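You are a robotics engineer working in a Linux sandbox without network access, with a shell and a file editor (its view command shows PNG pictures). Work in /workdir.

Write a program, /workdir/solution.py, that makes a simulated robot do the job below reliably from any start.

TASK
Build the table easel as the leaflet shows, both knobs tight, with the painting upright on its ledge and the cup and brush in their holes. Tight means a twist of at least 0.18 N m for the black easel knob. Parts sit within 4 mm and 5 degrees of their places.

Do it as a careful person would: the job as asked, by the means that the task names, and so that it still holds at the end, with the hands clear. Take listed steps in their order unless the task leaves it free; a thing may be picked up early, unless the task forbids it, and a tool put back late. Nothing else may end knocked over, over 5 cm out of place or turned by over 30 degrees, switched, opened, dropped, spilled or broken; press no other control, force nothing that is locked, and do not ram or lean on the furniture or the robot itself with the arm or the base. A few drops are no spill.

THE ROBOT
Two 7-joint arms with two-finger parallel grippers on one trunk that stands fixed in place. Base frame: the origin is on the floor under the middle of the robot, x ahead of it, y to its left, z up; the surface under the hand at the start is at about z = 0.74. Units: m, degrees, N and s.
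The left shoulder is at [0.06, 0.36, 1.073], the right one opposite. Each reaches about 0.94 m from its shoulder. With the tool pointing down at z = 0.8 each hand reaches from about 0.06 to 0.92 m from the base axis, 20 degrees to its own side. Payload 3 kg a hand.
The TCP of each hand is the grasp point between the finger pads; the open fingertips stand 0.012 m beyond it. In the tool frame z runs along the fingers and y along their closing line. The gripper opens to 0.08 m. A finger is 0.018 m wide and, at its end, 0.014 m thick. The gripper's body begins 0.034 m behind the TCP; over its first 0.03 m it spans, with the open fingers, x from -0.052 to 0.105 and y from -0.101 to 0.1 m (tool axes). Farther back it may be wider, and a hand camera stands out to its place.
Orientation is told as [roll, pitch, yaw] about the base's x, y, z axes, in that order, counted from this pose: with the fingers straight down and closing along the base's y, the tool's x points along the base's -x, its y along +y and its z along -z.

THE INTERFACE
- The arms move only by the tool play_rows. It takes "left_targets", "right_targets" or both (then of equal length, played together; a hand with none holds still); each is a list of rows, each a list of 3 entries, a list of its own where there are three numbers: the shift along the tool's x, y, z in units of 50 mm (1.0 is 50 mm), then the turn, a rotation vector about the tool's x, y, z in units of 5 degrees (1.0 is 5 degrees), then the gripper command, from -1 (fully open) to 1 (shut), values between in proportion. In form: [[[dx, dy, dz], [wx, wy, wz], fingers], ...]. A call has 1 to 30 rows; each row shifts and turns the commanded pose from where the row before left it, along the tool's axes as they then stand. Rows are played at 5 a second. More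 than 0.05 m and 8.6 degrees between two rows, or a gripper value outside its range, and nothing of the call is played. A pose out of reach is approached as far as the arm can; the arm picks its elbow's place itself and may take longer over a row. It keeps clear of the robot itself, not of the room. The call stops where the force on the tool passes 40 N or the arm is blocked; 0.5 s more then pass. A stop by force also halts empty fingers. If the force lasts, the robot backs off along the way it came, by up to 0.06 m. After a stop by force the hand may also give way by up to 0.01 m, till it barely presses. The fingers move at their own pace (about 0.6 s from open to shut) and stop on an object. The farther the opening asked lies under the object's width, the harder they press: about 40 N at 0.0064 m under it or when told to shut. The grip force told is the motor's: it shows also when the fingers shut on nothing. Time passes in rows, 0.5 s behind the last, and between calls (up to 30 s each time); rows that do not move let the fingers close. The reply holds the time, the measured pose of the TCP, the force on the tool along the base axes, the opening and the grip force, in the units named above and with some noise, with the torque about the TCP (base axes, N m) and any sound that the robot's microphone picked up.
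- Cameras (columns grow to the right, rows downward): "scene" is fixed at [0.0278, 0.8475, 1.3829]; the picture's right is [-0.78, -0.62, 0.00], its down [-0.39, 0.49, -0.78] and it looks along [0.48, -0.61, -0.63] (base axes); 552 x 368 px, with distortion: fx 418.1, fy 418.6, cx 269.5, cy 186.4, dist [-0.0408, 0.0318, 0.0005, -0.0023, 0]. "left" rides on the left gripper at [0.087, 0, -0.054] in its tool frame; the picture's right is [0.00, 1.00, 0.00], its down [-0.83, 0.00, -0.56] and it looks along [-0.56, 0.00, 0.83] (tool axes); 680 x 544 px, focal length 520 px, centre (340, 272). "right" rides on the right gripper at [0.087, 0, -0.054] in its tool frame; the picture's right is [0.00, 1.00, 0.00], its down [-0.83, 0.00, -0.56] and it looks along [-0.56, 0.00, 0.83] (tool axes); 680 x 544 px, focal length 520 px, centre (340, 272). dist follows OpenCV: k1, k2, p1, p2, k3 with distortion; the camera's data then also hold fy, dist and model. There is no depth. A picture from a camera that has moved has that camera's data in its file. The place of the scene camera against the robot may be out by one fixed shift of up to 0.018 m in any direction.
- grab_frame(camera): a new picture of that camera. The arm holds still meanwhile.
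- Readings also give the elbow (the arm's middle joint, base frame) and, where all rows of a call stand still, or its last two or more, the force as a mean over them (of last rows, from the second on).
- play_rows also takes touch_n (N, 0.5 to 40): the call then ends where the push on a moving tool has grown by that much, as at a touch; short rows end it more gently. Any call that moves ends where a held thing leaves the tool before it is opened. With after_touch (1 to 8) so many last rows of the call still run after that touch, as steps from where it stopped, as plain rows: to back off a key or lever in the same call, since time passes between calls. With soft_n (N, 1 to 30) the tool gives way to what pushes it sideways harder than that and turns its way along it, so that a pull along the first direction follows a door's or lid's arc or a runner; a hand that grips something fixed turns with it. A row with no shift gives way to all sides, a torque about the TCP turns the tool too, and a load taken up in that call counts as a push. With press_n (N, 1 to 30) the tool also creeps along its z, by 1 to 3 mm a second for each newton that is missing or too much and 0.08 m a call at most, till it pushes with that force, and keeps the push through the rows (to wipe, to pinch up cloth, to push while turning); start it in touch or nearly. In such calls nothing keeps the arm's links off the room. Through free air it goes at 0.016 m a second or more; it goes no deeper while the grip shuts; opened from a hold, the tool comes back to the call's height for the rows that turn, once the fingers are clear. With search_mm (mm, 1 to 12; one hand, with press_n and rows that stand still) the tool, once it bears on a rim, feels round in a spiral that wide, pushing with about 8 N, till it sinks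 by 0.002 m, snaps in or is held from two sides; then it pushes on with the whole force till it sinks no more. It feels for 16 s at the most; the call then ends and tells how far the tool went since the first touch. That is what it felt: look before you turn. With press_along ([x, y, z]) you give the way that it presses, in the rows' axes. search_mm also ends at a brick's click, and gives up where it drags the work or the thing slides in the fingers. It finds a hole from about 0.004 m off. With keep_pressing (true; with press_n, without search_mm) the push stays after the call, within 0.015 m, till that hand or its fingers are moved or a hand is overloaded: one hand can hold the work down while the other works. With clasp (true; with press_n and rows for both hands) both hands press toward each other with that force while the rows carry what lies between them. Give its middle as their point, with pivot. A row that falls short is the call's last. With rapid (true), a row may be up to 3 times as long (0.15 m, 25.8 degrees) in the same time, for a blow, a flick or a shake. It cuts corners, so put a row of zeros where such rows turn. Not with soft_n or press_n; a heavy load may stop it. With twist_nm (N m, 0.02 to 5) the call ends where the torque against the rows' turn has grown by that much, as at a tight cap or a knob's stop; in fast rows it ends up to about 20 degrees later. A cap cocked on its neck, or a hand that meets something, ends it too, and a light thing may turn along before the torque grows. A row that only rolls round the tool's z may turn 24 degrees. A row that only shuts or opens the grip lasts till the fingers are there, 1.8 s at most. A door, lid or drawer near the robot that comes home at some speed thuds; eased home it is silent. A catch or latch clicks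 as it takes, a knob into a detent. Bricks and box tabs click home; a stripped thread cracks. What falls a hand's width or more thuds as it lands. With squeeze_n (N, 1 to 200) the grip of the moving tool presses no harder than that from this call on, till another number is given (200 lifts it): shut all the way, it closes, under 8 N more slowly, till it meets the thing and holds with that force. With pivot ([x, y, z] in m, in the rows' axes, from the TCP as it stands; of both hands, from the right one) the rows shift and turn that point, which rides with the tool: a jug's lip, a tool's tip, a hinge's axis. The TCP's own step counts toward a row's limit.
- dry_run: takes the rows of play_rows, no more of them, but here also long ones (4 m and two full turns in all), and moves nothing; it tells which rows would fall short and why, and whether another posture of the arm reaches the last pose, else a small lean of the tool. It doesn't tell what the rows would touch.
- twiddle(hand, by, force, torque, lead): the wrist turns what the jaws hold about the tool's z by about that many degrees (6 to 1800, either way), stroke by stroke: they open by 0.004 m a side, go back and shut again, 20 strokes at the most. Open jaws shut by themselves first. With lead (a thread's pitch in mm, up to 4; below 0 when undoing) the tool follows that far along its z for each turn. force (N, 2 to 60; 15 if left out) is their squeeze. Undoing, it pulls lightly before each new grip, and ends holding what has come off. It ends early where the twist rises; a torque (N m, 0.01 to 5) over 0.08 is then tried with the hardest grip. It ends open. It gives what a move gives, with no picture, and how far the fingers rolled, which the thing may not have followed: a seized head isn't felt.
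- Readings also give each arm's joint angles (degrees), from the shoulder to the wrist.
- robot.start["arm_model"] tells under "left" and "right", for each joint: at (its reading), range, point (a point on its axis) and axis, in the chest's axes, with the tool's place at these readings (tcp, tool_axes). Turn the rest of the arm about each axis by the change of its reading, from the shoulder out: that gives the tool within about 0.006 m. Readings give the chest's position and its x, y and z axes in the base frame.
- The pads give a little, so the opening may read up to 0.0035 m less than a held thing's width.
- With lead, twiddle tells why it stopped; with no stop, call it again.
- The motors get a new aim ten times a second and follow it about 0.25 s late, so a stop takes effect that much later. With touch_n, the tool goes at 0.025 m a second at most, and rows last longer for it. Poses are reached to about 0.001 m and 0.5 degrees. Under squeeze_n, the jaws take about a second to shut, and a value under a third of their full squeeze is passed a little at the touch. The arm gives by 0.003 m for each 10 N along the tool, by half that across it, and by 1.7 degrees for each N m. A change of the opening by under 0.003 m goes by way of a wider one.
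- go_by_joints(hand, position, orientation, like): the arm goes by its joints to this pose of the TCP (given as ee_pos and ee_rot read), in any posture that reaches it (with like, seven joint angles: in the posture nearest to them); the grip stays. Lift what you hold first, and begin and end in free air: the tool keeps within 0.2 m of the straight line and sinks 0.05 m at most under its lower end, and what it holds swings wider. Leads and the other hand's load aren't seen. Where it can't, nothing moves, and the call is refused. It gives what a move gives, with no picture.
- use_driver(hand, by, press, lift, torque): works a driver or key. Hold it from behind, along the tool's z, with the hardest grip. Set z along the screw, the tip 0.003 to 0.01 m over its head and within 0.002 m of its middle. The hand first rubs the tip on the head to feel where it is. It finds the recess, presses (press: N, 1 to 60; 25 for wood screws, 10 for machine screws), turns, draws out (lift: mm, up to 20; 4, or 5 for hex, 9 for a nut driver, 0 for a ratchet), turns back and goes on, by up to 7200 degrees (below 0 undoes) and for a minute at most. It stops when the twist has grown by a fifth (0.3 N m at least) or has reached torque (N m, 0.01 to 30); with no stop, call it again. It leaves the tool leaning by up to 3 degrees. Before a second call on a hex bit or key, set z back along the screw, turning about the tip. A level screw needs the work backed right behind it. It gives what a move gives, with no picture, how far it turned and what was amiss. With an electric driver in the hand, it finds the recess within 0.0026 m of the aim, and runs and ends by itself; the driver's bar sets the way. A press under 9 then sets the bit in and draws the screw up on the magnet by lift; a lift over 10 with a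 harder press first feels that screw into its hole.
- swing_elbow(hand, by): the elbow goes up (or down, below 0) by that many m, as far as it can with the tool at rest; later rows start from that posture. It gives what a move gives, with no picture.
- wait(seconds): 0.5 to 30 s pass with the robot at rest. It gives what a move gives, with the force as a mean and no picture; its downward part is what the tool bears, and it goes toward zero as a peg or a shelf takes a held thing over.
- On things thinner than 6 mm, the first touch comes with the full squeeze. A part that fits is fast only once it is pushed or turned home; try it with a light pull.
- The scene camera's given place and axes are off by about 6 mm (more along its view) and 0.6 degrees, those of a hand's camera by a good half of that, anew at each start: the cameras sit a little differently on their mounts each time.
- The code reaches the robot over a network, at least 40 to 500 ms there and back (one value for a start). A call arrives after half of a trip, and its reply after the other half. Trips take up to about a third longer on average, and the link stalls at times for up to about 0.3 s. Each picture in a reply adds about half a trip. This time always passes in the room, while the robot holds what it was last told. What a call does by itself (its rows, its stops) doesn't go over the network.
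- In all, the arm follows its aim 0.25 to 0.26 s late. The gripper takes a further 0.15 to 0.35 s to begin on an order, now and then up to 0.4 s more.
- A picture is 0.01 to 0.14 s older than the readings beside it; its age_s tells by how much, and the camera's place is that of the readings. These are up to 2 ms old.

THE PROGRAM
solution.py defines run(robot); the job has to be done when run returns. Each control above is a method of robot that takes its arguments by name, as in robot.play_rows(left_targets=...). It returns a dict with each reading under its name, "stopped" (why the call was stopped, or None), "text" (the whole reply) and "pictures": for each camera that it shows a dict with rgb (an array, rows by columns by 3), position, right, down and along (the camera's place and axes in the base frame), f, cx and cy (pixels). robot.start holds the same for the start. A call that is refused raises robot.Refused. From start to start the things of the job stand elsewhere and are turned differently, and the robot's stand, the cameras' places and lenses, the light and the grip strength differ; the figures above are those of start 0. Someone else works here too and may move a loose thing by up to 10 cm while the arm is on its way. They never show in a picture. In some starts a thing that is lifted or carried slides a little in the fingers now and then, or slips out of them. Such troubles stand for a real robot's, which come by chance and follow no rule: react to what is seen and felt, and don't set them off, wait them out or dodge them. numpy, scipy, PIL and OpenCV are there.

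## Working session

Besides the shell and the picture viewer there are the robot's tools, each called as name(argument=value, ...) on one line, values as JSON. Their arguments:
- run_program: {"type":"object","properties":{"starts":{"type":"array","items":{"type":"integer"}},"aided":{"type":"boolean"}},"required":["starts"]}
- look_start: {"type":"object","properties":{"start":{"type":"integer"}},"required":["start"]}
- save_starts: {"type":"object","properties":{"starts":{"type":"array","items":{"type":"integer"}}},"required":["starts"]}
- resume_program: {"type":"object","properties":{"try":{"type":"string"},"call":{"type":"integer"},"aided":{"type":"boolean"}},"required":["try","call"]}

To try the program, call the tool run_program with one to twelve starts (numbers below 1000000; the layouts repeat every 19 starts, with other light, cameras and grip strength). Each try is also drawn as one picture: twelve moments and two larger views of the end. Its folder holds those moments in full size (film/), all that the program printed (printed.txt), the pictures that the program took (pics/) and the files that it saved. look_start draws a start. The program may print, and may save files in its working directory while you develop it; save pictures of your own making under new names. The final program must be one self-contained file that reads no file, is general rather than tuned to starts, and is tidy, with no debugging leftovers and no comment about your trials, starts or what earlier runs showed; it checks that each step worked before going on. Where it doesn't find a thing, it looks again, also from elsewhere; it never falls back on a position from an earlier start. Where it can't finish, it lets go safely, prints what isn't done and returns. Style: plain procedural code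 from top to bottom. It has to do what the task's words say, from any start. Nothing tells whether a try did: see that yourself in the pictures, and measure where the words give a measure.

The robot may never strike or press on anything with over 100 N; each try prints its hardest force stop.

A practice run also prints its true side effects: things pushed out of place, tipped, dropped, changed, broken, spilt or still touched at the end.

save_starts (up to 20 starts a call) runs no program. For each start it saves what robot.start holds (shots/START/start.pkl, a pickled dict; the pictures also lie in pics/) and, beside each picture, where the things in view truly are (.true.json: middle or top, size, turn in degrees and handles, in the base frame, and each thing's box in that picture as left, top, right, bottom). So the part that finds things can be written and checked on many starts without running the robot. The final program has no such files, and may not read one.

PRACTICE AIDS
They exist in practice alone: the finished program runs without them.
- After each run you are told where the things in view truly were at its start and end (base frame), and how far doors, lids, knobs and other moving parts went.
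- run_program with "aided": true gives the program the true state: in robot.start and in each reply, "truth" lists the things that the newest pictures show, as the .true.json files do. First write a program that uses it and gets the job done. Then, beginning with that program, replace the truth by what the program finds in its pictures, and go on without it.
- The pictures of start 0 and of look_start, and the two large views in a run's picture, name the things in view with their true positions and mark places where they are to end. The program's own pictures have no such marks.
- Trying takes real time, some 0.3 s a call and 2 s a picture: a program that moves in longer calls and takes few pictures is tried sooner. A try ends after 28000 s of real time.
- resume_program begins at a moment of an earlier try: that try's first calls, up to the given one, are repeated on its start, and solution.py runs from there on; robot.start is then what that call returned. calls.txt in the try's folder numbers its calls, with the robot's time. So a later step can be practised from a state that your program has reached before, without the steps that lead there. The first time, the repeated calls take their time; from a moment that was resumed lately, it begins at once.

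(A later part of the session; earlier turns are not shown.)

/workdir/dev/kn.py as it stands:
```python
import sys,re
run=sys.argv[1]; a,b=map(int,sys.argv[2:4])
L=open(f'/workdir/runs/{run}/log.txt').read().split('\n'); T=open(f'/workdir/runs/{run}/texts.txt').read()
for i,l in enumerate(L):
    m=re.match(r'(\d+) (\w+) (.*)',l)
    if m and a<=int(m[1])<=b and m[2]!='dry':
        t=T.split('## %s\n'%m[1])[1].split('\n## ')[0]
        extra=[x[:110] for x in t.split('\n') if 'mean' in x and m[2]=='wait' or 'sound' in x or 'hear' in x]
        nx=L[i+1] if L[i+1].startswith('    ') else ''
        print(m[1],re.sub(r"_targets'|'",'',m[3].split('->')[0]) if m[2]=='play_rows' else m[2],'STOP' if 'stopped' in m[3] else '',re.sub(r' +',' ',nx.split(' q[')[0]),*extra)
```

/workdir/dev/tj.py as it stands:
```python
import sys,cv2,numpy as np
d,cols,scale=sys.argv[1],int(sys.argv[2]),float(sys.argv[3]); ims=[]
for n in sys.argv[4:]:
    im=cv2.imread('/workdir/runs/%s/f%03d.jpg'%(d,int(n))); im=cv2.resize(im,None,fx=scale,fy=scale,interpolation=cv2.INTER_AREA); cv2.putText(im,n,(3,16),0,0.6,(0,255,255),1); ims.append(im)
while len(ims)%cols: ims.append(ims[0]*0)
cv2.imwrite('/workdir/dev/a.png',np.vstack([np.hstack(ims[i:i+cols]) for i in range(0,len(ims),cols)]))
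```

```bash
cd /workdir/runs; grep -n -B12 -A75 "slat middle: the slat slipped" 046_start57/dev.txt | cut -c1-200 | head -30;  grep -n -B14 -A45 "slat high: the slat is not" 046_start57/dev.txt | cut -c1-220 | head -120
```

```text
293-    view 102 106 doubt 0.70
294-    anchor 101 0.72 0.63 [-0.49  1.22  0.13] [-0.55 -0.07  1.03 -0.11 -0.62 -0.26]
295-    anchor 102 0.72 0.80 [-0.49  1.22  0.13] [-0.07  0.39  0.25 -0.54 -0.07  0.5 ]
296-    TRUE slat low [-1.63 -0.97  0.5 ] yaw -180.0 tilt 0 base err [-0.66  0.34  0.33]
297-    seat 0.9 mm 0.7 deg 1.00 1.00 0.47 0.59 0.92 0.99 [ 1.72  0.8   0.75  0.61  0.19 -0.03]
298-== call 743 done slat low t=1317 cpu=86 real=1058 rss=274
299-    view 103 50 doubt 0.89
300-    view 104 49 doubt 0.20
301-    look_at slat 2 1.00 [-0.16 -1.9  -0.38 -0.07 -0.41 -0.12]
302-  plan 5.4 slat 2 right [ 77.   0.  38. 180. -12. 180.] relay drop 0
303-    last look 1.00 [-0.41  0.21 -0.1 ]
304-    pick slat 2 width 5.0 [-0.32  0.35 -0.39  0.23  0.07 -0.15] dz 0.0 0.0
305:slat middle: the slat slipped out of the fingers
306-== call 763 trouble t=1360 cpu=93 real=1094 rss=274
307-    RESYNC right 0.005633826408401355 0.407996169848743
308-    find slat 2 0.67 [510.78  76.88 754.51  97.69   4.76 145.74] [([0.609, 0.256, 0.842], 91.0, 0), ([0.521, 0.092, 0.752], -34.0, 97), ([0.622, -0.015, 0.765], -90.0, 0)] [106, 107, 108]
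309-    view 109 46 doubt 1.14
310-    view 110 45 doubt 0.20
311-    look_at slat 3 1.00 [-0.72 -1.91 -0.78  0.36 -0.63 -0.02]
312-  plan 5.1 slat 3 left [-77.   0.  38. 180. -12.   0.] relay drop 0
313-    last look 1.00 [-0.15  0.33 -0.01]
314-    pick slat 3 width 5.2 [-0.03  0.18  0.42  0.11 -0.18 -0.11] dz 0.0 0.0
315-    put_down slat 3 [ 0.33 -0.56 -0.69 -0.01 -0.12  0.04]
316-== call 807 relay slat middle t=1450 cpu=104 real=1153 rss=274
317-    view 112 55 doubt 1.02
318-    swing 9 -> 5 [ 0.81  0.33  0.53 -0.11  0.18 -0.1 ]
319-    view 113 54 doubt 0.18
320-    look_at slat 3 0.97 [ 0.08 -0.79 -0.12  0.28 -0.48  0.14]
321-  plan 0.3 slat 3 left [-15.   0.  39. 180. -20. 180.]  drop 0
322-    last look 1.00 [-0.32  0.03 -0.46]
339-    home [ -1.25  21.38 121.38  -0.39   0.02 179.68] F [-0.78  0.82  0.4 ] T [ 0.03 -0.05  0.  ] w5.6 STOP
340-    view 120 119 doubt 1.30
341-    view 121 118 doubt 0.49
342-    anchor 120 0.84 0.80 [-0.23  0.47 -0.  ] [-0.33  0.35  1.11  0.19  0.03  0.12]
343-    anchor 121 0.84 0.85 [-0.23  0.47 -0.  ] [-0.57 -0.1   2.11  0.16 -0.41 -0.19]
344-    TRUE slat middle [-1.63 -0.97  0.5 ] yaw -180.0 tilt 0 base err [-0.45  0.62  0.19]
345-    seat 0.5 mm 0.5 deg 0.92 0.93 [ 0.08  0.77  0.07  0.29  0.32 -0.15]
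346-== call 876 done slat middle t=1575 cpu=115 real=1251 rss=274
347-    view 122 51 doubt 0.56
348-    view 123 50 doubt 0.21
349-    look_at slat 2 0.98 [-0.7   0.56 -0.38 -0.53 -0.65  0.26]
350-  plan 8.2 slat 2 right [ 65.    13.09  19.5  -90.     0.   150.  ] relay drop 0
351-    last look 1.00 [-0.55 -0.43 -0.1 ]
352-    pick slat 2 width 0.0 [-0.21 -0.77 -0.21  0.15  0.1  -0.09] dz 0.0 0.0
353:slat high: the slat is not where it was
354-== call 896 trouble t=1616 cpu=122 real=1286 rss=274
355-    find slat 2 0.61 [524.17 112.02 748.42  81.9   -4.32 -28.95] [([0.609, 0.256, 0.842], 91.0, 1), ([0.514, 0.095, 0.751], -29.0, 98), ([0.609, 0.256, 0.881], 91.0, 0)] [125, 126, 127]
356-    view 128 50 doubt 0.58
357-    view 129 49 doubt 0.19
358-    look_at slat 2 0.99 [-0.39  0.39  0.33 -0.08 -0.5  -0.07]
359-  plan 7.9 slat 2 right [-65.    13.09  19.5   90.     0.    30.  ] relay drop 0
360-    last look 1.00 [-0.39 -0.78 -0.29]
361-    pick slat 2 width 0.1 [-0.18 -0.52 -0.58  0.03  0.   -0.22] dz 0.0 0.0
362:slat high: the slat is not where it was
363-== call 932 trouble t=1693 cpu=133 real=1338 rss=274
364-    find slat 2 0.53 [482.17  97.23 751.75  95.97   4.96 136.74] [([0.609, 0.256, 0.842], 91.0, 1), ([0.511, 0.096, 0.752], -43.0, 95), ([0.609, 0.256, 0.881], 91.0, 0)] [131, 132, 133]
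365-    swing 21 -> 5 [ 2.12 -2.3  -1.81 -0.02 -0.02  0.02]
366-    find slat 2 0.51 [498.8   81.82 753.32  95.4    4.96 136.65] [([0.609, 0.256, 0.842], 91.0, 1), ([0.511, 0.096, 0.752], -43.0, 95), ([0.609, 0.256, 0.881], 91.0, 0)] [134, 135, 136, 137, 138, 139, 140, 141]
367-    anchor 142 0.86 0.82 [-0.04  0.15  0.06] [ 0.14 -0.08 -0.08  0.04 -0.21  0.06]
368-    anchor 143 0.86 0.90 [-0.04  0.15  0.06] [ 0.11  0.15  1.4   0.29 -0.24  0.01]
369-    anchor 144 0.86 0.85 [-0.04  0.15  0.06] [ 0.52 -0.26  1.34  0.28 -0.2  -0.09]
370-    view 145 50 doubt 0.74
371-    view 146 49 doubt 0.17
372-    look_at slat 2 0.58 [ 5.5   0.46 -1.41  0.02 -0.01  0.  ]
373-  plan 7.7 slat 2 right [ 65.    13.14  19.5  -90.     0.   138.  ] relay drop 0
374-    swing 9 -> 5 [ 0.47 -2.12 -0.29  0.12 -0.08 -0.14]
375-    last look 0.79 [ 0.11 -0.11  0.  ]
376-    pick slat 2 width 0.0 [-0.67  0.31 -0.11  0.05  0.   -0.16] dz 0.0 0.0
377:slat high: the slat is not where it was
378-== call 1008 trouble t=1847 cpu=149 real=1449 rss=274
379-    find slat 2 0.46 [333.32 273.34 818.16 -98.54  82.13 171.34] [([0.609, 0.256, 0.842], 91.0, 1), ([0.511, 0.096, 0.752], -43.0, 95), ([0.609, 0.256, 0.881], 91.0, 0)] [148, 149, 150]
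380-    RESYNC left 0.005985552663862098 0.3028704982823226
381-    swing 19 -> 4 [-0.19  0.57 -0.97  0.1  -0.3  -0.  ]
382-    find slat 2 0.49 [525.78 110.18 749.65  84.69  -5.06 -43.35] [([0.609, 0.256, 0.842], 91.0, 1), ([0.511, 0.096, 0.752], -43.0, 95), ([0.609, 0.256, 0.881], 91.0, 0)] [151, 152, 153, 154, 155, 156, 157, 158]
383-    RESYNC left 0.0064691575958543655 0.33158346142614853
384-    anchor 159 0.86 0.83 [ 0.02  0.17 -0.  ] [ 0.25 -0.04 -0.11  0.06 -0.19  0.08]
385-    anchor 160 0.86 0.91 [ 0.02  0.17 -0.  ] [ 0.08  0.02  1.43  0.3  -0.22  0.02]
386-    anchor 161 0.86 0.83 [ 0.02  0.17 -0.  ] [ 0.34 -0.14  1.44  0.27 -0.18 -0.12]
387-    view 162 49 doubt 0.51
388-    view 163 48 doubt 0.21
389-    look_at slat 2 0.99 [-0.25 -0.31  0.47 -0.03  0.41  0.08]
390-  plan 10.3 slat 2 left [ 65.    13.09  19.5  -90.     0.   150.  ] relay drop 0
391-    last look 1.00 [ 0.41 -0.61 -0.15]
392-    pick slat 2 width 37.5 [ 0.45 -0.17  0.01  0.14 -0.15 -0.27] dz 1.1 1.0
393-    put_down slat 2 [ 0.1   0.36 -0.95 -0.37 -0.15 -0.1 ]
394-== call 1087 relay slat high t=1998 cpu=163 real=1555 rss=274
395-    view 165 55 doubt 0.53
396-    RESYNC right 0.005982498924307683 0.35438021885317017
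397-    swing 11 -> 5 [ 0.12 -0.49 -0.07  0.    0.    0.  ]
398-    view 166 54 doubt 0.28
399-    look_at slat 2 0.20 [ 0.36  3.27 -2.34 -0.84 -4.08  9.35]
400:slat high: the slat is not where it was
401-== call 1097 trouble t=2019 cpu=166 real=1569 rss=274
402-GAVE UP slat high
403-    view 167 45 doubt 0.60
404-    view 168 44 doubt 0.20
405-    look_at rail 0.95 [-0.48 -0.17 -0.18  0.5  -0.49 -0.02]
406-  plan 0.2 rail left [-20.   0.  15. 180. -15. 180.]  drop 0
407-    last look 0.90 [-0.67 -0.33 -0.5 ]
408-    pick rail width 26.9 [-0.22  0.35 -0.37  0.06  0.12  0.05] dz 1.4 4.5
409-    ERR rail placed [1.3 0.3 1.7] [-0.9  1.1 -0.5] [-1.7  1.4 -0.5]
410-    view 171 8 doubt 2.29
411-    view 172 7 doubt 0.71
412-    view 173 6 doubt 0.62
413-    anchor 171 0.90 0.87 [ 0.22 -0.86 -0.06] [ 0.12 -1.33 -0.04  0.45 -0.04 -0.04]
414-    anchor 172 0.90 0.92 [ 0.22 -0.86 -0.06] [-0.3  -0.62  0.01  0.2  -0.15  0.02]
415-    anchor 173 0.90 0.94 [ 0.22 -0.86 -0.06] [-0.48 -0.89 -0.24  0.23 -0.19  0.03]
416-    anchor 174 0.90 0.97 [ 0.22 -0.86 -0.06] [-0.04  0.26 -0.24  0.    0.07  0.  ]
417-    refit upright left 0.93 [-0.1   0.28  0.   -0.03 -1.74 -0.2 ]
418-    refit upright right 0.92 [ 0.03  0.11 -0.01  0.05  0.44 -0.68]
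419-    load rail 0.97 [ 0.46  0.99  1.46 -0.47 -0.54  0.02] 227 211 184 66
420-    ERR rail placed [0.6 0.7 0.2] [-0.7  1.3 -0.5] [-1.2  1.6 -0.5]
421-    hop [0. 0.] [ -7.66  20.18 220.3   -0.04  -2.36   0.  ] F [-0.8   0.12 -1.  ] T [-0.01  0.05 -0.01] w26.9 
422-    drawn [ 11.91  23.71 223.31  -0.04  -2.36   0.1 ] F [-1.2   0.02  0.3 ] T [-0.03  0.01  0.02] w26.9 
423-    hop [0. 0.] [  8.66  21.24 213.51  -0.04  -2.36   0.  ] F [-0.99  0.42 -0.6 ] T [ 0.01  0.01 -0.02] w26.9 
424-    slide [  0.01  22.39 207.48  -0.13  -0.26   0.03] F [ 0.21  0.3  -0.8 ] T [ 0.02  0.04 -0.01] w26.9 
425-    home [  0.78  22.27 204.45  -0.13  -0.16   0.03] F [ 0.8  -0.22  1.2 ] T [ 0.01  0.06 -0.  ] w26.9 STOP
426-    view 175 122 doubt 0.71
427-    anchor 175 0.86 0.86 [-0.24 -1.24 -0.29] [-0.62 -2.7   0.34  1.36 -0.37 -0.09]
428-    TRUE rail placed [ 0.38 -0.   -0.  ] yaw 0.0 tilt 0 base err [ 1.32  0.54 -0.1 ]
429-    seat 3.5 mm 1.9 deg 0.92 0.92 [-1.66 -0.52 -1.46 -0.19 -1.76  0.45]
430-== call 1163 done rail placed t=2131 cpu=173 real=1657 rss=274
431-    view 176 49 doubt 0.80
432-    view 177 48 doubt 0.72
433-    look_at knob 2 0.92 [-0.23  0.64  1.72  5.51 -0.2   0.04]
434-  plan 0.6 knob 2 left [  0.   0.  15. 180.   0.   0.]  drop 0
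435-    swing 18 -> 5 [ 1.51 -0.19 -0.48  0.01 -0.12  0.1 ]
436-    last look 0.83 [-0.21  0.22  0.4 ]
437-    pick knob 2 width 26.1 [ 0.25 -0.1  -0.55 -0.01  0.28  0.12] dz 0.3 3.75
438-    RESYNC left 0.006262335923712796 0.04549003802789898
439-    load knob 2 0.66 0.69 [-0.54 -0.32  1.48 -0.21  0.16 -0.  ]
440-    stud 0.53 [-0.1   0.28 -0.09  0.86 -0.49 -0.19]
441-    ERR knob left [-0.5  1.   1.6] [ 1.  -0.2  0.4]
442-    stud [0. 0.] [-88.84  19.98 222.69   0.62   1.22 -69.9 ] F [ 0.  -0.  -0.5] T [ 0.02 -0.12  0.02] w26.0 STOP
443-    turned [ -97.66   19.4   222.48   -0.09    1.16 -174.2 ] F [0.34 2.7  1.9 ] T [ 0.32 -0.07  0.03] w26.0 
444-== call 1207 caught t=2206 cpu=176 real=1713 rss=274
445-    stroke -179.6 [([0.614, 0.35, 0.968], 78.0, 3)]  F [ 0.3 -0.1  0.4] T [-0.05 -0.18 -0.05] w26.3 
```

```bash
cd /workdir; cat src/70_see.py src/50_find.py
```

```text
# ---------------------------------------------------------------- measuring close up

SURVEY = {"left": [(0.42, 0.20), (0.70, 0.22), (0.68, 0.55), (0.42, 0.58)], "right": [(0.42, -0.05), (0.70, -0.05), (0.70, -0.36), (0.42, -0.38)]}
FIXTURES = ["base", "small_tray", "long_tray", "leaflet"]
FOUND = {kind: 0.3 if kind == "leaflet" else 0.4 for kind in RESTS}


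def easel_names():
    return [name for name in state["poses"] if name == "base" or name in PLACES]


def parts_named(names):
    return [(kind_of(name), state["poses"][name]) for name in names]


def shown(parts, views, others):
    """How many edge points of some parts the views show."""
    return sum(len(visible_edges(view, parts, others)[0]) for view in views)


def information(view, parts, others, pivot):
    """How sharply a view would tell the six small moves of some parts about a pivot."""
    points, tangents = visible_edges(view, parts, others)
    _, _, gain, weight = edge_courses(view, points, tangents)
    rates = twist_rates(points, gain, pivot)
    return rates.T @ (rates * weight[:, None]) * min(1.0, 100 / max(weight.sum(), 1)) ** 0.5 / 4


def viewpoints(hand, target, ranges, tilts):
    """Clear tool poses from which a hand's camera looks at a point, as (cost, pose), one for each place of the camera."""
    places = list(itertools.product(ranges, range(0, 360, 24), tilts))
    poses = np.array([eye_pose(hand, target, *place, roll) for place in places for roll in (0, 50, -50, 110, -110, 180)])
    fixed, skin = bodies_of(parts_now()), np.vstack([PALM_SKIN[::4], finger_points(opening(hand))[::5]])
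    room = np.min([distances(fixed, carried(poses, skin), 0.04).min(1) - 0.01, arm_room(hand, poses, fixed, spine_now(other(hand)), 0.03),
                   distances(arm_bodies(other(hand)), carried(poses, skin), 0.08, False).min(1) - 0.05], axis=0)
    cost = np.where(room > 0.012, tilt_cost(poses) + 30 * (0.03 - room), np.inf).reshape(len(places), -1)
    return [(row.min(), poses[6 * k + row.argmin()]) for k, row in enumerate(cost) if np.isfinite(row.min())]


def watchful_look(hand):
    """Takes a picture, and makes sure that the easel, if it is in view, has not been moved."""
    view, easel, rest = look(hand), parts_named(easel_names()), parts_now(easel_names())
    if shown(easel, [view], rest) > 150:
        quality = fit(easel, [view], state["poses"]["base"], spread_of(3, 0.7), rest)[1]
        print("    watch %.2f" % quality, view["id"]) if quality < 0.5 else 0  #DBG
        expect("base", quality > 0.42)
    return view


def survey_point(hand, spots, told_by, known, rates, enough, most):
    """Takes pictures from the most telling of the spots, until the doubt about what rates measure is small enough."""
    mate = arm_bodies(other(hand))
    spots = [(cost, spot, told_by(blank_view(hand, spot, opening(hand), mate))) for cost, spot in spots]
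    doubt = lambda told: np.sqrt(np.einsum("ij,jk,ik->i", rates, np.linalg.inv(told), rates).max())
    views, fewest = [], max(0, len(spots) - 12)
    while len(spots) > fewest and len(views) < most and (not views or doubt(known) > enough):
        effort = [1 + 0.12 * cost + 0.4 * gap(spot, tool(hand))[0] + gap(spot, tool(hand))[1] / 800 for cost, spot, _ in spots]
        volume = [np.linalg.det(known + told) ** -0.1 * doubt(known + told) ** 0.5 for _, _, told in spots]
        _, spot, told = spots.pop(np.argmin(np.multiply(effort, volume)))
        if go(hand, spot):
            views.append(watchful_look(hand))
            known = known + told
            print("    view", views[-1]["id"], len(spots), "doubt %.2f" % (doubt(known) / MM))  #DBG
    return views


def corner_rates(corners, pivot, way):
    """How points move across a way with the six small moves about a pivot; along the way counts for less."""
    return np.vstack([twist_rates(corners, np.tile(axis * (1 - 0.6 * abs(axis @ way)), (len(corners), 1)), pivot) for axis in align(Z, -way).T])


def look_at(hand, name):
    """Takes close pictures of a lying part and refines its pose."""
    kind, pose = kind_of(name), state["poses"][name]
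    pivot, others, spread = pivot_of(kind, pose), parts_now([name]), spread_of([3, 3, 2], 3)
    size = np.ptp(SHAPES[kind]["corners"], axis=0).max()
    spots = viewpoints(hand, pivot[:3, 3], (0.2 + 0.4 * size, 0.38), (20, 40))
    views = survey_point(hand, spots, lambda view: information(view, [(kind, pose)], others, pivot), np.diag(spread ** -2),
                         corner_rates(apply(pose, SHAPES[kind]["corners"]), pivot, -Z), 0.0, 2)
    if not views:
        return
    state["poses"][name], quality = refined(kind, pose, views, spread, others, True)
    print("    look_at", name, "%.2f" % quality, p6(inverse(pivot) @ state["poses"][name] @ inverse(pose) @ pivot))  #DBG
    note_fit(views)  #DBG
    expect(name, quality > 0.55)


def expect(name, seen):
    if not seen:
        state["missing"].add(name)
        raise RuntimeError(f"the {kind_of(name)} is not where it was")


def overview():
    """Pictures of the whole table from above."""
    views = []
    for hand, side in zip(HANDS, (1, -1)):
        park(other(hand))
        for x, y in SURVEY[hand]:
            if go(hand, eye_pose(hand, np.array([x, y, state["table"]]), 0.58, yaw_of((x - 0.06, y - side * 0.36)) - side * 160, 0)):
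                views.append(look(hand))
    return views


def views_round(point):
    """Pictures of a spot on the table from three sides."""
    hand = "left" if point[1] > 0.1 else "right"
    hand = other(hand) if hand in state["held"] else hand
    park(other(hand))
    spots, views = viewpoints(hand, np.array([*point[:2], state["table"]]), (0.45,), (22,)), []
    while spots and len(views) < 3:
        eyes = [(spot @ state["bracket"][hand])[:3, 3] for _, spot in spots]
        apart = [min([0.25] + [np.linalg.norm(eye - view["given"][:3, 3]) for view in views]) for eye in eyes]
        _, spot = spots.pop(np.argmax(np.array(apart) - [0.03 * cost for cost, _ in spots]))
        if go(hand, spot):
            views.append(look(hand))
    return views


def find(name):
    """Looks for a thing that has fallen or been moved: round its last place, then all over the table."""
    kind, last, found = kind_of(name), state["poses"][name], [(None, 0.0)]
    for wide in (False, True):
        views = overview() if wide else views_round(apply(last, SHAPES[kind]["middle"]))
        found += [search(name, views, fallen=True)] if views else []
        pose, value = max(found, key=lambda result: result[1])
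        print("    find", name, "%.2f" % found[-1][1], None if found[-1][0] is None else p6(found[-1][0]), tz(kind), [view["id"] for view in views])  #DBG
        if value > FOUND[kind] + 0.2 * (not wide and kind != "base"):
            for part in easel_names() if name == "base" else [name]:
                state["poses"][part] = pose @ inverse(last) @ state["poses"][part]
            state["missing"].remove(name)
            state["tried"].setdefault(name, []).append(apply(pose, SHAPES[kind]["middle"]))
            note_fit(views)  #DBG
            return
    if name in FIXTURES and name != "leaflet":
        raise RuntimeError(f"the {kind} is not to be found")


def lead_points(goal):
    """The corners of a part that go in first, in its own frame."""
    corners = SHAPES[kind_of(goal)]["corners"]
    ahead = corners @ PLACES[goal]["pose"][:3, :3].T @ PLACES[goal]["way"]
    return corners[ahead > ahead.max() - 3 * MM]


def easel_views(hand, name, goal, pose, enough):
    """The pictures that best show a part against the easel."""
    part, easel, rest = [(kind_of(name), pose)], parts_named(set(easel_names()) - {name}), parts_now(easel_names() + [name])
    lead, way = apply(pose, lead_points(goal)), state["poses"]["base"][:3, :3] @ PLACES[goal]["way"]
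    pivot = frame(lead.mean(0))

    def told_by(view):
        of_part = information(view, part, easel + rest, pivot)
        of_easel = information(view, easel, part + rest, pivot) + np.diag(spread_of(1.5, 0.4) ** -2)
        return of_part - of_part @ np.linalg.solve(of_part + of_easel, of_part)

    spots = viewpoints(hand, pivot[:3, 3], (0.24, 0.32, 0.43), (30, 48, 62, 74))
    return survey_point(hand, spots, told_by, np.diag(spread_of(3, 2) ** -2), corner_rates(lead, pivot, way), enough, 3)


def anchor(views, point, name=None):
    """Follows the easel if it has been shifted, then sets each view's camera right by it, round a point of interest."""
    names = [known for known in easel_names() if known != name]
    rest, middle = parts_now(names), frame(apply(state["poses"]["base"], SHAPES["base"]["middle"]))
    views = [view for view in views if shown(parts_named(names), [view], rest) > 60]
    if not views:
        return
    move, quality = fit(parts_named(names), views, middle, spread_of([3, 3, 0.01], [0.01, 0.01, 1.5]), rest, play=True)
    print("    easel %.2f" % quality) if quality < 0.55 else 0  #DBG
    expect("base", quality > 0.4)
    state["poses"].update({known: move @ state["poses"][known] for known in names})
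    for view in views:
        slip, share = fit(parts_named(names), [view], frame(point), spread_of(1.5, 0.4), rest)
        view["given"] = inverse(slip) @ view["given"]
        print("    anchor", view["id"], "%.2f %.2f" % (quality, share), p6(inverse(middle) @ move @ middle)[[0, 1, 5]], p6(inverse(frame(point)) @ slip @ frame(point)))  #DBG


def look_over_easel():
    middle = apply(state["poses"]["base"], SHAPES["base"]["middle"])
    anchor(views_round(middle), middle)


def refit(name, views, spread):
    """Refines the pose of a part of the easel; tells how well it matched."""
    pose = state["poses"][name]
    move, quality = fit([(kind_of(name), pose)], views, pose, spread, parts_now([name]), play=True)
    state["poses"][name] = move @ pose
    print("    refit", name, "%.2f" % quality, p6(inverse(state["poses"]["base"] @ PLACES[name]["pose"]) @ move @ pose))  #DBG
    return quality


def fit_load(hand, views):
    """Refines how the part sits in a hand; only if it does not match near there may it have slid or tipped far."""
    name, pose = state["held"][hand][0], load_pose(hand)
    kind, others, best = kind_of(name), parts_now([name]), -1.0
    firm = {"painting": 0.2, "upright": 1, "ledge": 1, "rail": 1, "brush": 1}.get(kind, 0.4)
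    observed = shown([(kind, pose)], [view for view in views if view["hand"] != hand], others) > 40
    slides = [(0, 0, 1.5 if observed else 0.5)] + list(itertools.product((0, 7, -7, 14, -14, 22, -22), (0, 8 * MM), [4]))
    for tip, sink, doubt in slides:
        slide = shifted(tool(hand) @ frame(rotation=turn(Y, tip)), -sink * Z) @ inverse(tool(hand))
        spread = spread_of([doubt, min(doubt, 1.3), doubt], [min(doubt, firm), doubt, min(doubt, firm)])
        move, quality = fit([(kind, slide @ pose)], views, tool(hand), spread, others, play=True)
        if quality > best + 0.1:
            best, state["held"][hand] = quality, (name, inverse(tool(hand)) @ move @ slide @ pose)
        print("    slide", tip, sink, "%.2f" % quality) if best <= 0.75 or doubt > 2 else 0  #DBG
        if best > 0.75 or shown([(kind, pose)], views, others) < 60:
            break
    print("    load", name, "%.2f" % best, p6(inverse(tool(hand)) @ load_pose(hand) @ inverse(pose) @ tool(hand)), *[shown([(kind, pose)], [view], others) for view in views])  #DBG


def measure_load(hand, goal):
    """Measures with both hands' cameras how the part sits in a hand and how its guides stand."""
    name, pose = state["held"][hand][0], load_pose(hand)
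    true_load(hand, goal)  #DBG
    views = easel_views(other(hand), name, goal, pose, 0.3 * MM) + [look(hand)]
    anchor(views, apply(pose, lead_points(goal)).mean(0), name)
    for guide in PLACES[goal]["on"]:
        refit(guide, views, spread_of([0.4, 0.4, 0.01], [0.6, 0.6, 1.5]))
    fit_load(hand, views)
    true_load(hand, goal)  #DBG
    note_fit(views)  #DBG


def measure_knob(hand, goal):
    """Finds the stud from two sides, and the knob above it, with the camera of the hand that holds the knob.
    The knob is midway between the fingers, which sets the camera right."""
    name, guide, side = state["held"][hand][0], PLACES[goal]["on"][0], 1 if hand == "left" else -1
    views = [look(hand)]
    travel(hand, min(spun(hand, 80), spun(hand, -80), key=lambda pose: abs(side * (wrist_roll(hand, pose)[1] - EASY_POSTURE[6]) - 50)))
    views.append(look(hand))
    fits = [fit([("knob", load_pose(hand))], views[1:], tool(hand), spread, parts_now([name]))
            for spread in (spread_of([1.5, 1, 1], 0.3), spread_of([5, 1, 4], [0.3, 8, 0.3]))]
    held = inverse(tool(hand)) @ fits[int(fits[1][1] > fits[0][1] + 0.1)][0] @ load_pose(hand)
    print("    load", name, "%.2f %.2f" % (fits[0][1], fits[1][1]), p6(held @ inverse(state["held"][hand][1])))  #DBG
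    aside = Y * apply(held, SHAPES["knob"]["middle"])[1]
    state["held"][hand] = name, shifted(held, -aside)
    for view in views:
        view["given"] = shifted(view["given"], -view["tool"][:3, :3] @ aside)
    pose = state["poses"][guide]
    move, quality = fit([("stud", pose)], views, pose, spread_of([0.01, 0.01, 1], [0.7, 0.7, 0.01]), parts_now([guide]))
    if quality < 0.3:
        anchor(views, load_pose(hand)[:3, 3], name)
        raise RuntimeError("the stud is not where it was")
    state["poses"][guide] = move @ pose
    print("    stud", "%.2f" % quality, p6(inverse(state["poses"]["base"] @ PLACES[guide]["pose"]) @ move @ pose))  #DBG
    true_load(hand, goal)  #DBG
    note_fit(views)  #DBG


# ---------------------------------------------------------------- finding things

def rest(colours, rotation=None, level=0.5, turns=2, body=None, loose=(0.5, 0.5), support=6, tries=1):
    """How a kind of thing lies about: its colours, its attitude, the share of its height at which it is matched,
    how many ways round its outline looks the same, how many of its pieces count, and how far it may be tipped."""
    return {"colours": colours.split(), "rotation": np.eye(3) if rotation is None else rotation, "level": level,
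            "turns": turns, "body": body, "loose": loose, "support": support * MM, "tries": tries}


RESTS = {
    "base": [rest("pale", level=0.9, support=0, loose=(0.05, 0.05))],
    "small_tray": [rest("grey black red", level=0.3, support=0, turns=4, body=1, loose=(0.1, 0.1))],
    "long_tray": [rest("grey black dark pale", level=0.3, support=0, turns=4, body=1, loose=(0.1, 0.1))],
    "leaflet": [rest("white pale dark black grey", level=0, support=0, body=1, tries=10)],
    "ledge": [rest("dark", level=0.4, support=9, loose=(4, 2))],
    "rail": [rest("dark", level=0.8, support=8, turns=1, loose=(12, 2))],
    "upright": [rest("pale", turn(Y, -90), level=0.9, support=12, body=4)],
    "slat": [rest("pale", level=0.7, turns=1)],
    "painting": [rest("paint white", tries=3)],
    "brace": [rest("dark", body=1)],
    "peg": [rest("red", turn(Y, 90), body=1)],
    "brush": [rest("purple", level=0.4, turns=0, loose=(1, 1))],
    "cup": [rest("teal", level=0.7, support=4, turns=0, loose=(3, 3))],
    "knob": [rest(colour, level=0.7, support=4, turns=0, loose=(10, 10), tries=8) for colour in ("dim", "black")],
}

# The attitudes in which a part can come to rest after a fall, or be stood for a new grip.
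FALLEN = {
    "upright": [np.eye(3)] + [turn(Y, -90) @ turn(Z, angle) for angle in (0, 90, 180, 270)],
    "brace": [turn(Y, 90), turn(Y, -90)],
    "peg": [turn(Y, 90), np.eye(3)],
    "ledge": [turn(X, angle) for angle in (0, -90, 90, 180)],
    "slat": [turn(X, 90), turn(Y, 90)],
    "rail": [np.eye(3), turn(X, 90), turn(Y, 90)],
    "knob": [turn(X, angle) for angle in (0, 90, 180)],
    "painting": [turn(X, 90), turn(X, -90)],
    "brush": [turn(Y, 90)],
    "cup": [turn(X, angle) for angle in (0, 90, 180)],
}


def to_cells(points):
    return (points[..., :2] - MAP_CORNER)[..., ::-1] / CELL


def outline_mask(points, size, offset=(0, 0)):
    mask = np.zeros(size, np.uint8)
    cv2.fillConvexPoly(mask, cv2.convexHull(np.round(16 * (points + offset)).astype(np.int32)), 1, shift=4)
    return mask


def table_top(views):
    """Which cells of the map are table."""
    green = (colour_map(views, ["table"], state["table"]) > 0.9).astype(np.uint8)
    green = cv2.morphologyEx(green, cv2.MORPH_OPEN, np.ones((7, 7), np.uint8))
    patches = cv2.findContours(green, cv2.RETR_EXTERNAL, cv2.CHAIN_APPROX_SIMPLE)[0]
    patches = [patch for patch in patches if cv2.contourArea(patch) > 1500]
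    return outline_mask(cv2.boxPoints(cv2.minAreaRect(np.vstack(patches))), green.shape)


def guesses(kind, lying, views, allowed):
    """The best matches of a thing's outline with the map of its colours, as (score, pose)."""
    corners = SHAPES[kind]["corners"] @ lying["rotation"].T
    body = np.vstack([piece["corners"] for piece in SHAPES[kind]["solids"][:lying["body"]]]) @ lying["rotation"].T
    middle = (body.min(0) + body.max(0)) / 2 * (1, 1, 0) + corners[:, 2].min() * Z
    floor = state["table"] + lying["support"]
    plan = colour_map(views, lying["colours"], floor + lying["level"] * np.ptp(corners[:, 2]))
    rows, columns = np.nonzero(allowed)
    radius = int(np.linalg.norm((body - middle)[:, :2], axis=1).max() / CELL) + 7
    yaws = [0] if lying["turns"] == 0 else np.arange(0, 180, np.clip(200 / radius, 3, 12))
    top, left = max(0, rows.min() - 10), max(0, columns.min() - 10)
    plan = (plan * allowed)[top:rows.max() + 10, left:columns.max() + 10]
    best, best_yaw = np.full_like(plan, -1), np.zeros_like(plan)
    for yaw in yaws:
        inside = outline_mask(((body - middle) @ turn(Z, yaw).T)[:, 1::-1] / CELL, (2 * radius + 1,) * 2, (radius, radius))
        around = cv2.dilate(inside, cv2.getStructuringElement(cv2.MORPH_ELLIPSE, (11, 11))) - cv2.dilate(inside, np.ones((3, 3), np.uint8))
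        score = cv2.filter2D(plan, -1, (inside / inside.sum() - 0.8 * around / around.sum()).astype(np.float32), borderType=cv2.BORDER_CONSTANT)
        best_yaw[score > best] = yaw
        best = np.maximum(best, score)
    found = []
    for _ in range(lying["tries"]):
        row, column = np.unravel_index(best.argmax(), best.shape)
        pose = frame((*MAP_CORNER + CELL * np.array([row + top, column + left]), floor), turn(Z, float(best_yaw[row, column])))
        for quarter in range(max(1, lying["turns"])):
            found.append((best[row, column], pose @ frame(rotation=turn(Z, 360 * quarter / max(1, lying["turns"]))) @ frame(-middle, lying["rotation"])))
        cv2.circle(best, (int(column), int(row)), max(12, radius // 6), -1, -1)
    return found


def pivot_of(kind, pose):
    """The middle of a thing, with the axes turned about the vertical as the thing is."""
    flat = [axis for axis in pose[:3, :3].T if abs(axis[2]) < 0.75]
    extent = np.ptp(SHAPES[kind]["corners"] @ pose[:3, :3].T @ np.array(flat).T, axis=0)
    return frame(apply(pose, SHAPES[kind]["middle"]), turn(Z, yaw_of(flat[extent.argmax()])))


def refined(kind, pose, views, spread, others, play=False):
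    move, quality = fit([(kind, pose)], views, pivot_of(kind, pose), spread, others, play=play)
    return move @ pose, quality


def free_cells(without, supports):
    """The table's cells that no known thing covers, other than these kinds of supports."""
    allowed = state["top"].copy()
    for kind, pose in parts_now(without):
        if not kind.endswith(supports):
            allowed[outline_mask(to_cells(apply(pose, SHAPES[kind]["corners"])), allowed.shape) > 0] = 0
    return allowed


def flower_share(pose, views):
    """How much more paint the views show on the painting's front than on its back."""
    points = apply(pose, np.array([(x, 0, z) for x in np.linspace(-45, 45, 7) for z in np.linspace(30, 140, 7)]) * MM)
    balance = 0.0
    for view in views:
        pixels, local = project(view, points)
        pixels = pixels[in_picture(view, pixels, local)].astype(int)
        facing = unit(points.mean(0) - camera_of(view)[:3, 3]) @ pose[:3, 1]
        balance += facing * colour_shares(view)["paint"][pixels[:, 1], pixels[:, 0]].sum(dtype=float)
    return balance


def search(name, views, within=None, fallen=False):
    """Looks for a thing on the table, or within an outline; returns its pose and how well it matches.
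    A match counts for less where the thing was already sought in vain."""
    kind = kind_of(name)
    without = [name, *state["missing"]] + [part for part in state["poses"] if name == "base" and part in PLACES]
    others = [part for part in parts_now(without) if "tray" not in part[0]]
    allowed = free_cells(without, ("tray",) * (RESTS[kind][0]["support"] > 0) + ("base",) * fallen)
    if within is not None:
        allowed &= outline_mask(to_cells(within), allowed.shape)
    lyings = RESTS[kind] + [{**lying, "rotation": rotation, "support": support, "loose": (8, 8), "turns": 2, "tries": 2}
                            for lying in RESTS[kind] for rotation in FALLEN.get(kind, []) * fallen for support in (4 * MM, 18 * MM)]
    results = [(0.0, None)]
    holder = [(0.5, state["poses"]["small_tray"] @ PAINTING_HOLDER @ frame(rotation=turn(Z, angle))) for angle in (0, 180) if kind == "painting"]
    for lying in lyings if allowed.any() else []:
        spread = spread_of([3, 3, 4 if lying["support"] else 0.5], [*lying["loose"], 2.5])
        for score, pose in guesses(kind, lying, views, allowed) + holder * (lying is lyings[0]):
            if score > 0.1 and (kind != "painting" or flower_share(pose, views) >= 0):
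                pose, quality = refined(kind, pose, views, spread, others)
                tried = [np.linalg.norm(apply(pose, SHAPES[kind]["middle"]) - spot) < 0.015 for spot in state["tried"].get(name, [])]
                results.append((quality * score ** 0.5 * 0.8 ** sum(tried), pose))
                print("   ", name, round(float(score), 2), round(quality, 2), p6(pose)) if DBG.get("verbose") else 0  #DBG
    value, pose = max(results, key=lambda result: result[0])
    return pose, value
```

```bash
cd /workdir/dev; export OMP_NUM_THREADS=1 OPENBLAS_NUM_THREADS=1; python3 tj.py 046_start57 3 0.5 122 123 129 163 165 166; python3 kn.py 046_start57 884 896 | cut -c1-200
```

```text
884 grab_frame  
885 {right: 1}    right [529.4 12.8 907.7] [-0.3, -5.8, 96.3] F[0.2, 0.2, 0.0] T[0.01, 0.01, -0.02] w46.1 g0
887 {right: 11}    right [467.2 126.9 800.4] [-0.1, 30.2, 145.7] F[0.7, -0.1, 0.7] T[0.05, 0.0, 0.03] w46.1 g0
888 {right: 1}    right [468.3 128.4 804.9] [-0.1, 30.1, 145.8] F[0.5, -0.9, -0.9] T[0.03, -0.01, 0.05] w46.1 g0
889 grab_frame  
890 {right: 9, touch_n: 5}    right [469.4 128.7 771.9] [-0.1, 30.1, 145.8] F[-0.4, 1.3, -0.1] T[-0.02, -0.01, -0.05] w46.1 g0
891 {right: 11, touch_n: 3}    right [469.3 128.8 765.7] [-0.1, 30.1, 145.8] F[-0.9, -0.6, 0.3] T[-0.02, 0.02, 0.02] w46.1 g0
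892 {right: 1}    right [468. 129.2 764.6] [-0.1, 30.1, 145.8] F[0.1, -0.3, -1.1] T[0.01, -0.03, 0.01] w46.1 g0
893 {right: 1}    right [468.4 128.1 764.6] [-0.1, 30.1, 145.8] F[0.2, 0.3, -0.4] T[-0.02, 0.01, -0.02] w46.1 g0
894 {right: 1}    right [468.6 129.3 764.7] [-0.1, 30.1, 145.8] F[-0.3, -0.4, -0.6] T[-0.02, 0.0, 0.0] w0.0 g30
895 {right: 1}    right [468.7 129. 764.9] [-0.1, 30.1, 145.8] F[0.7, 0.1, 0.0] T[-0.01, -0.02, -0.04] w46.0 g0
896 {right: 7}    right [467.9 128.1 814.1] [-0.1, 30.1, 145.8] F[0.2, 0.5, 0.0] T[-0.02, 0.0, 0.01] w46.0 g0
```

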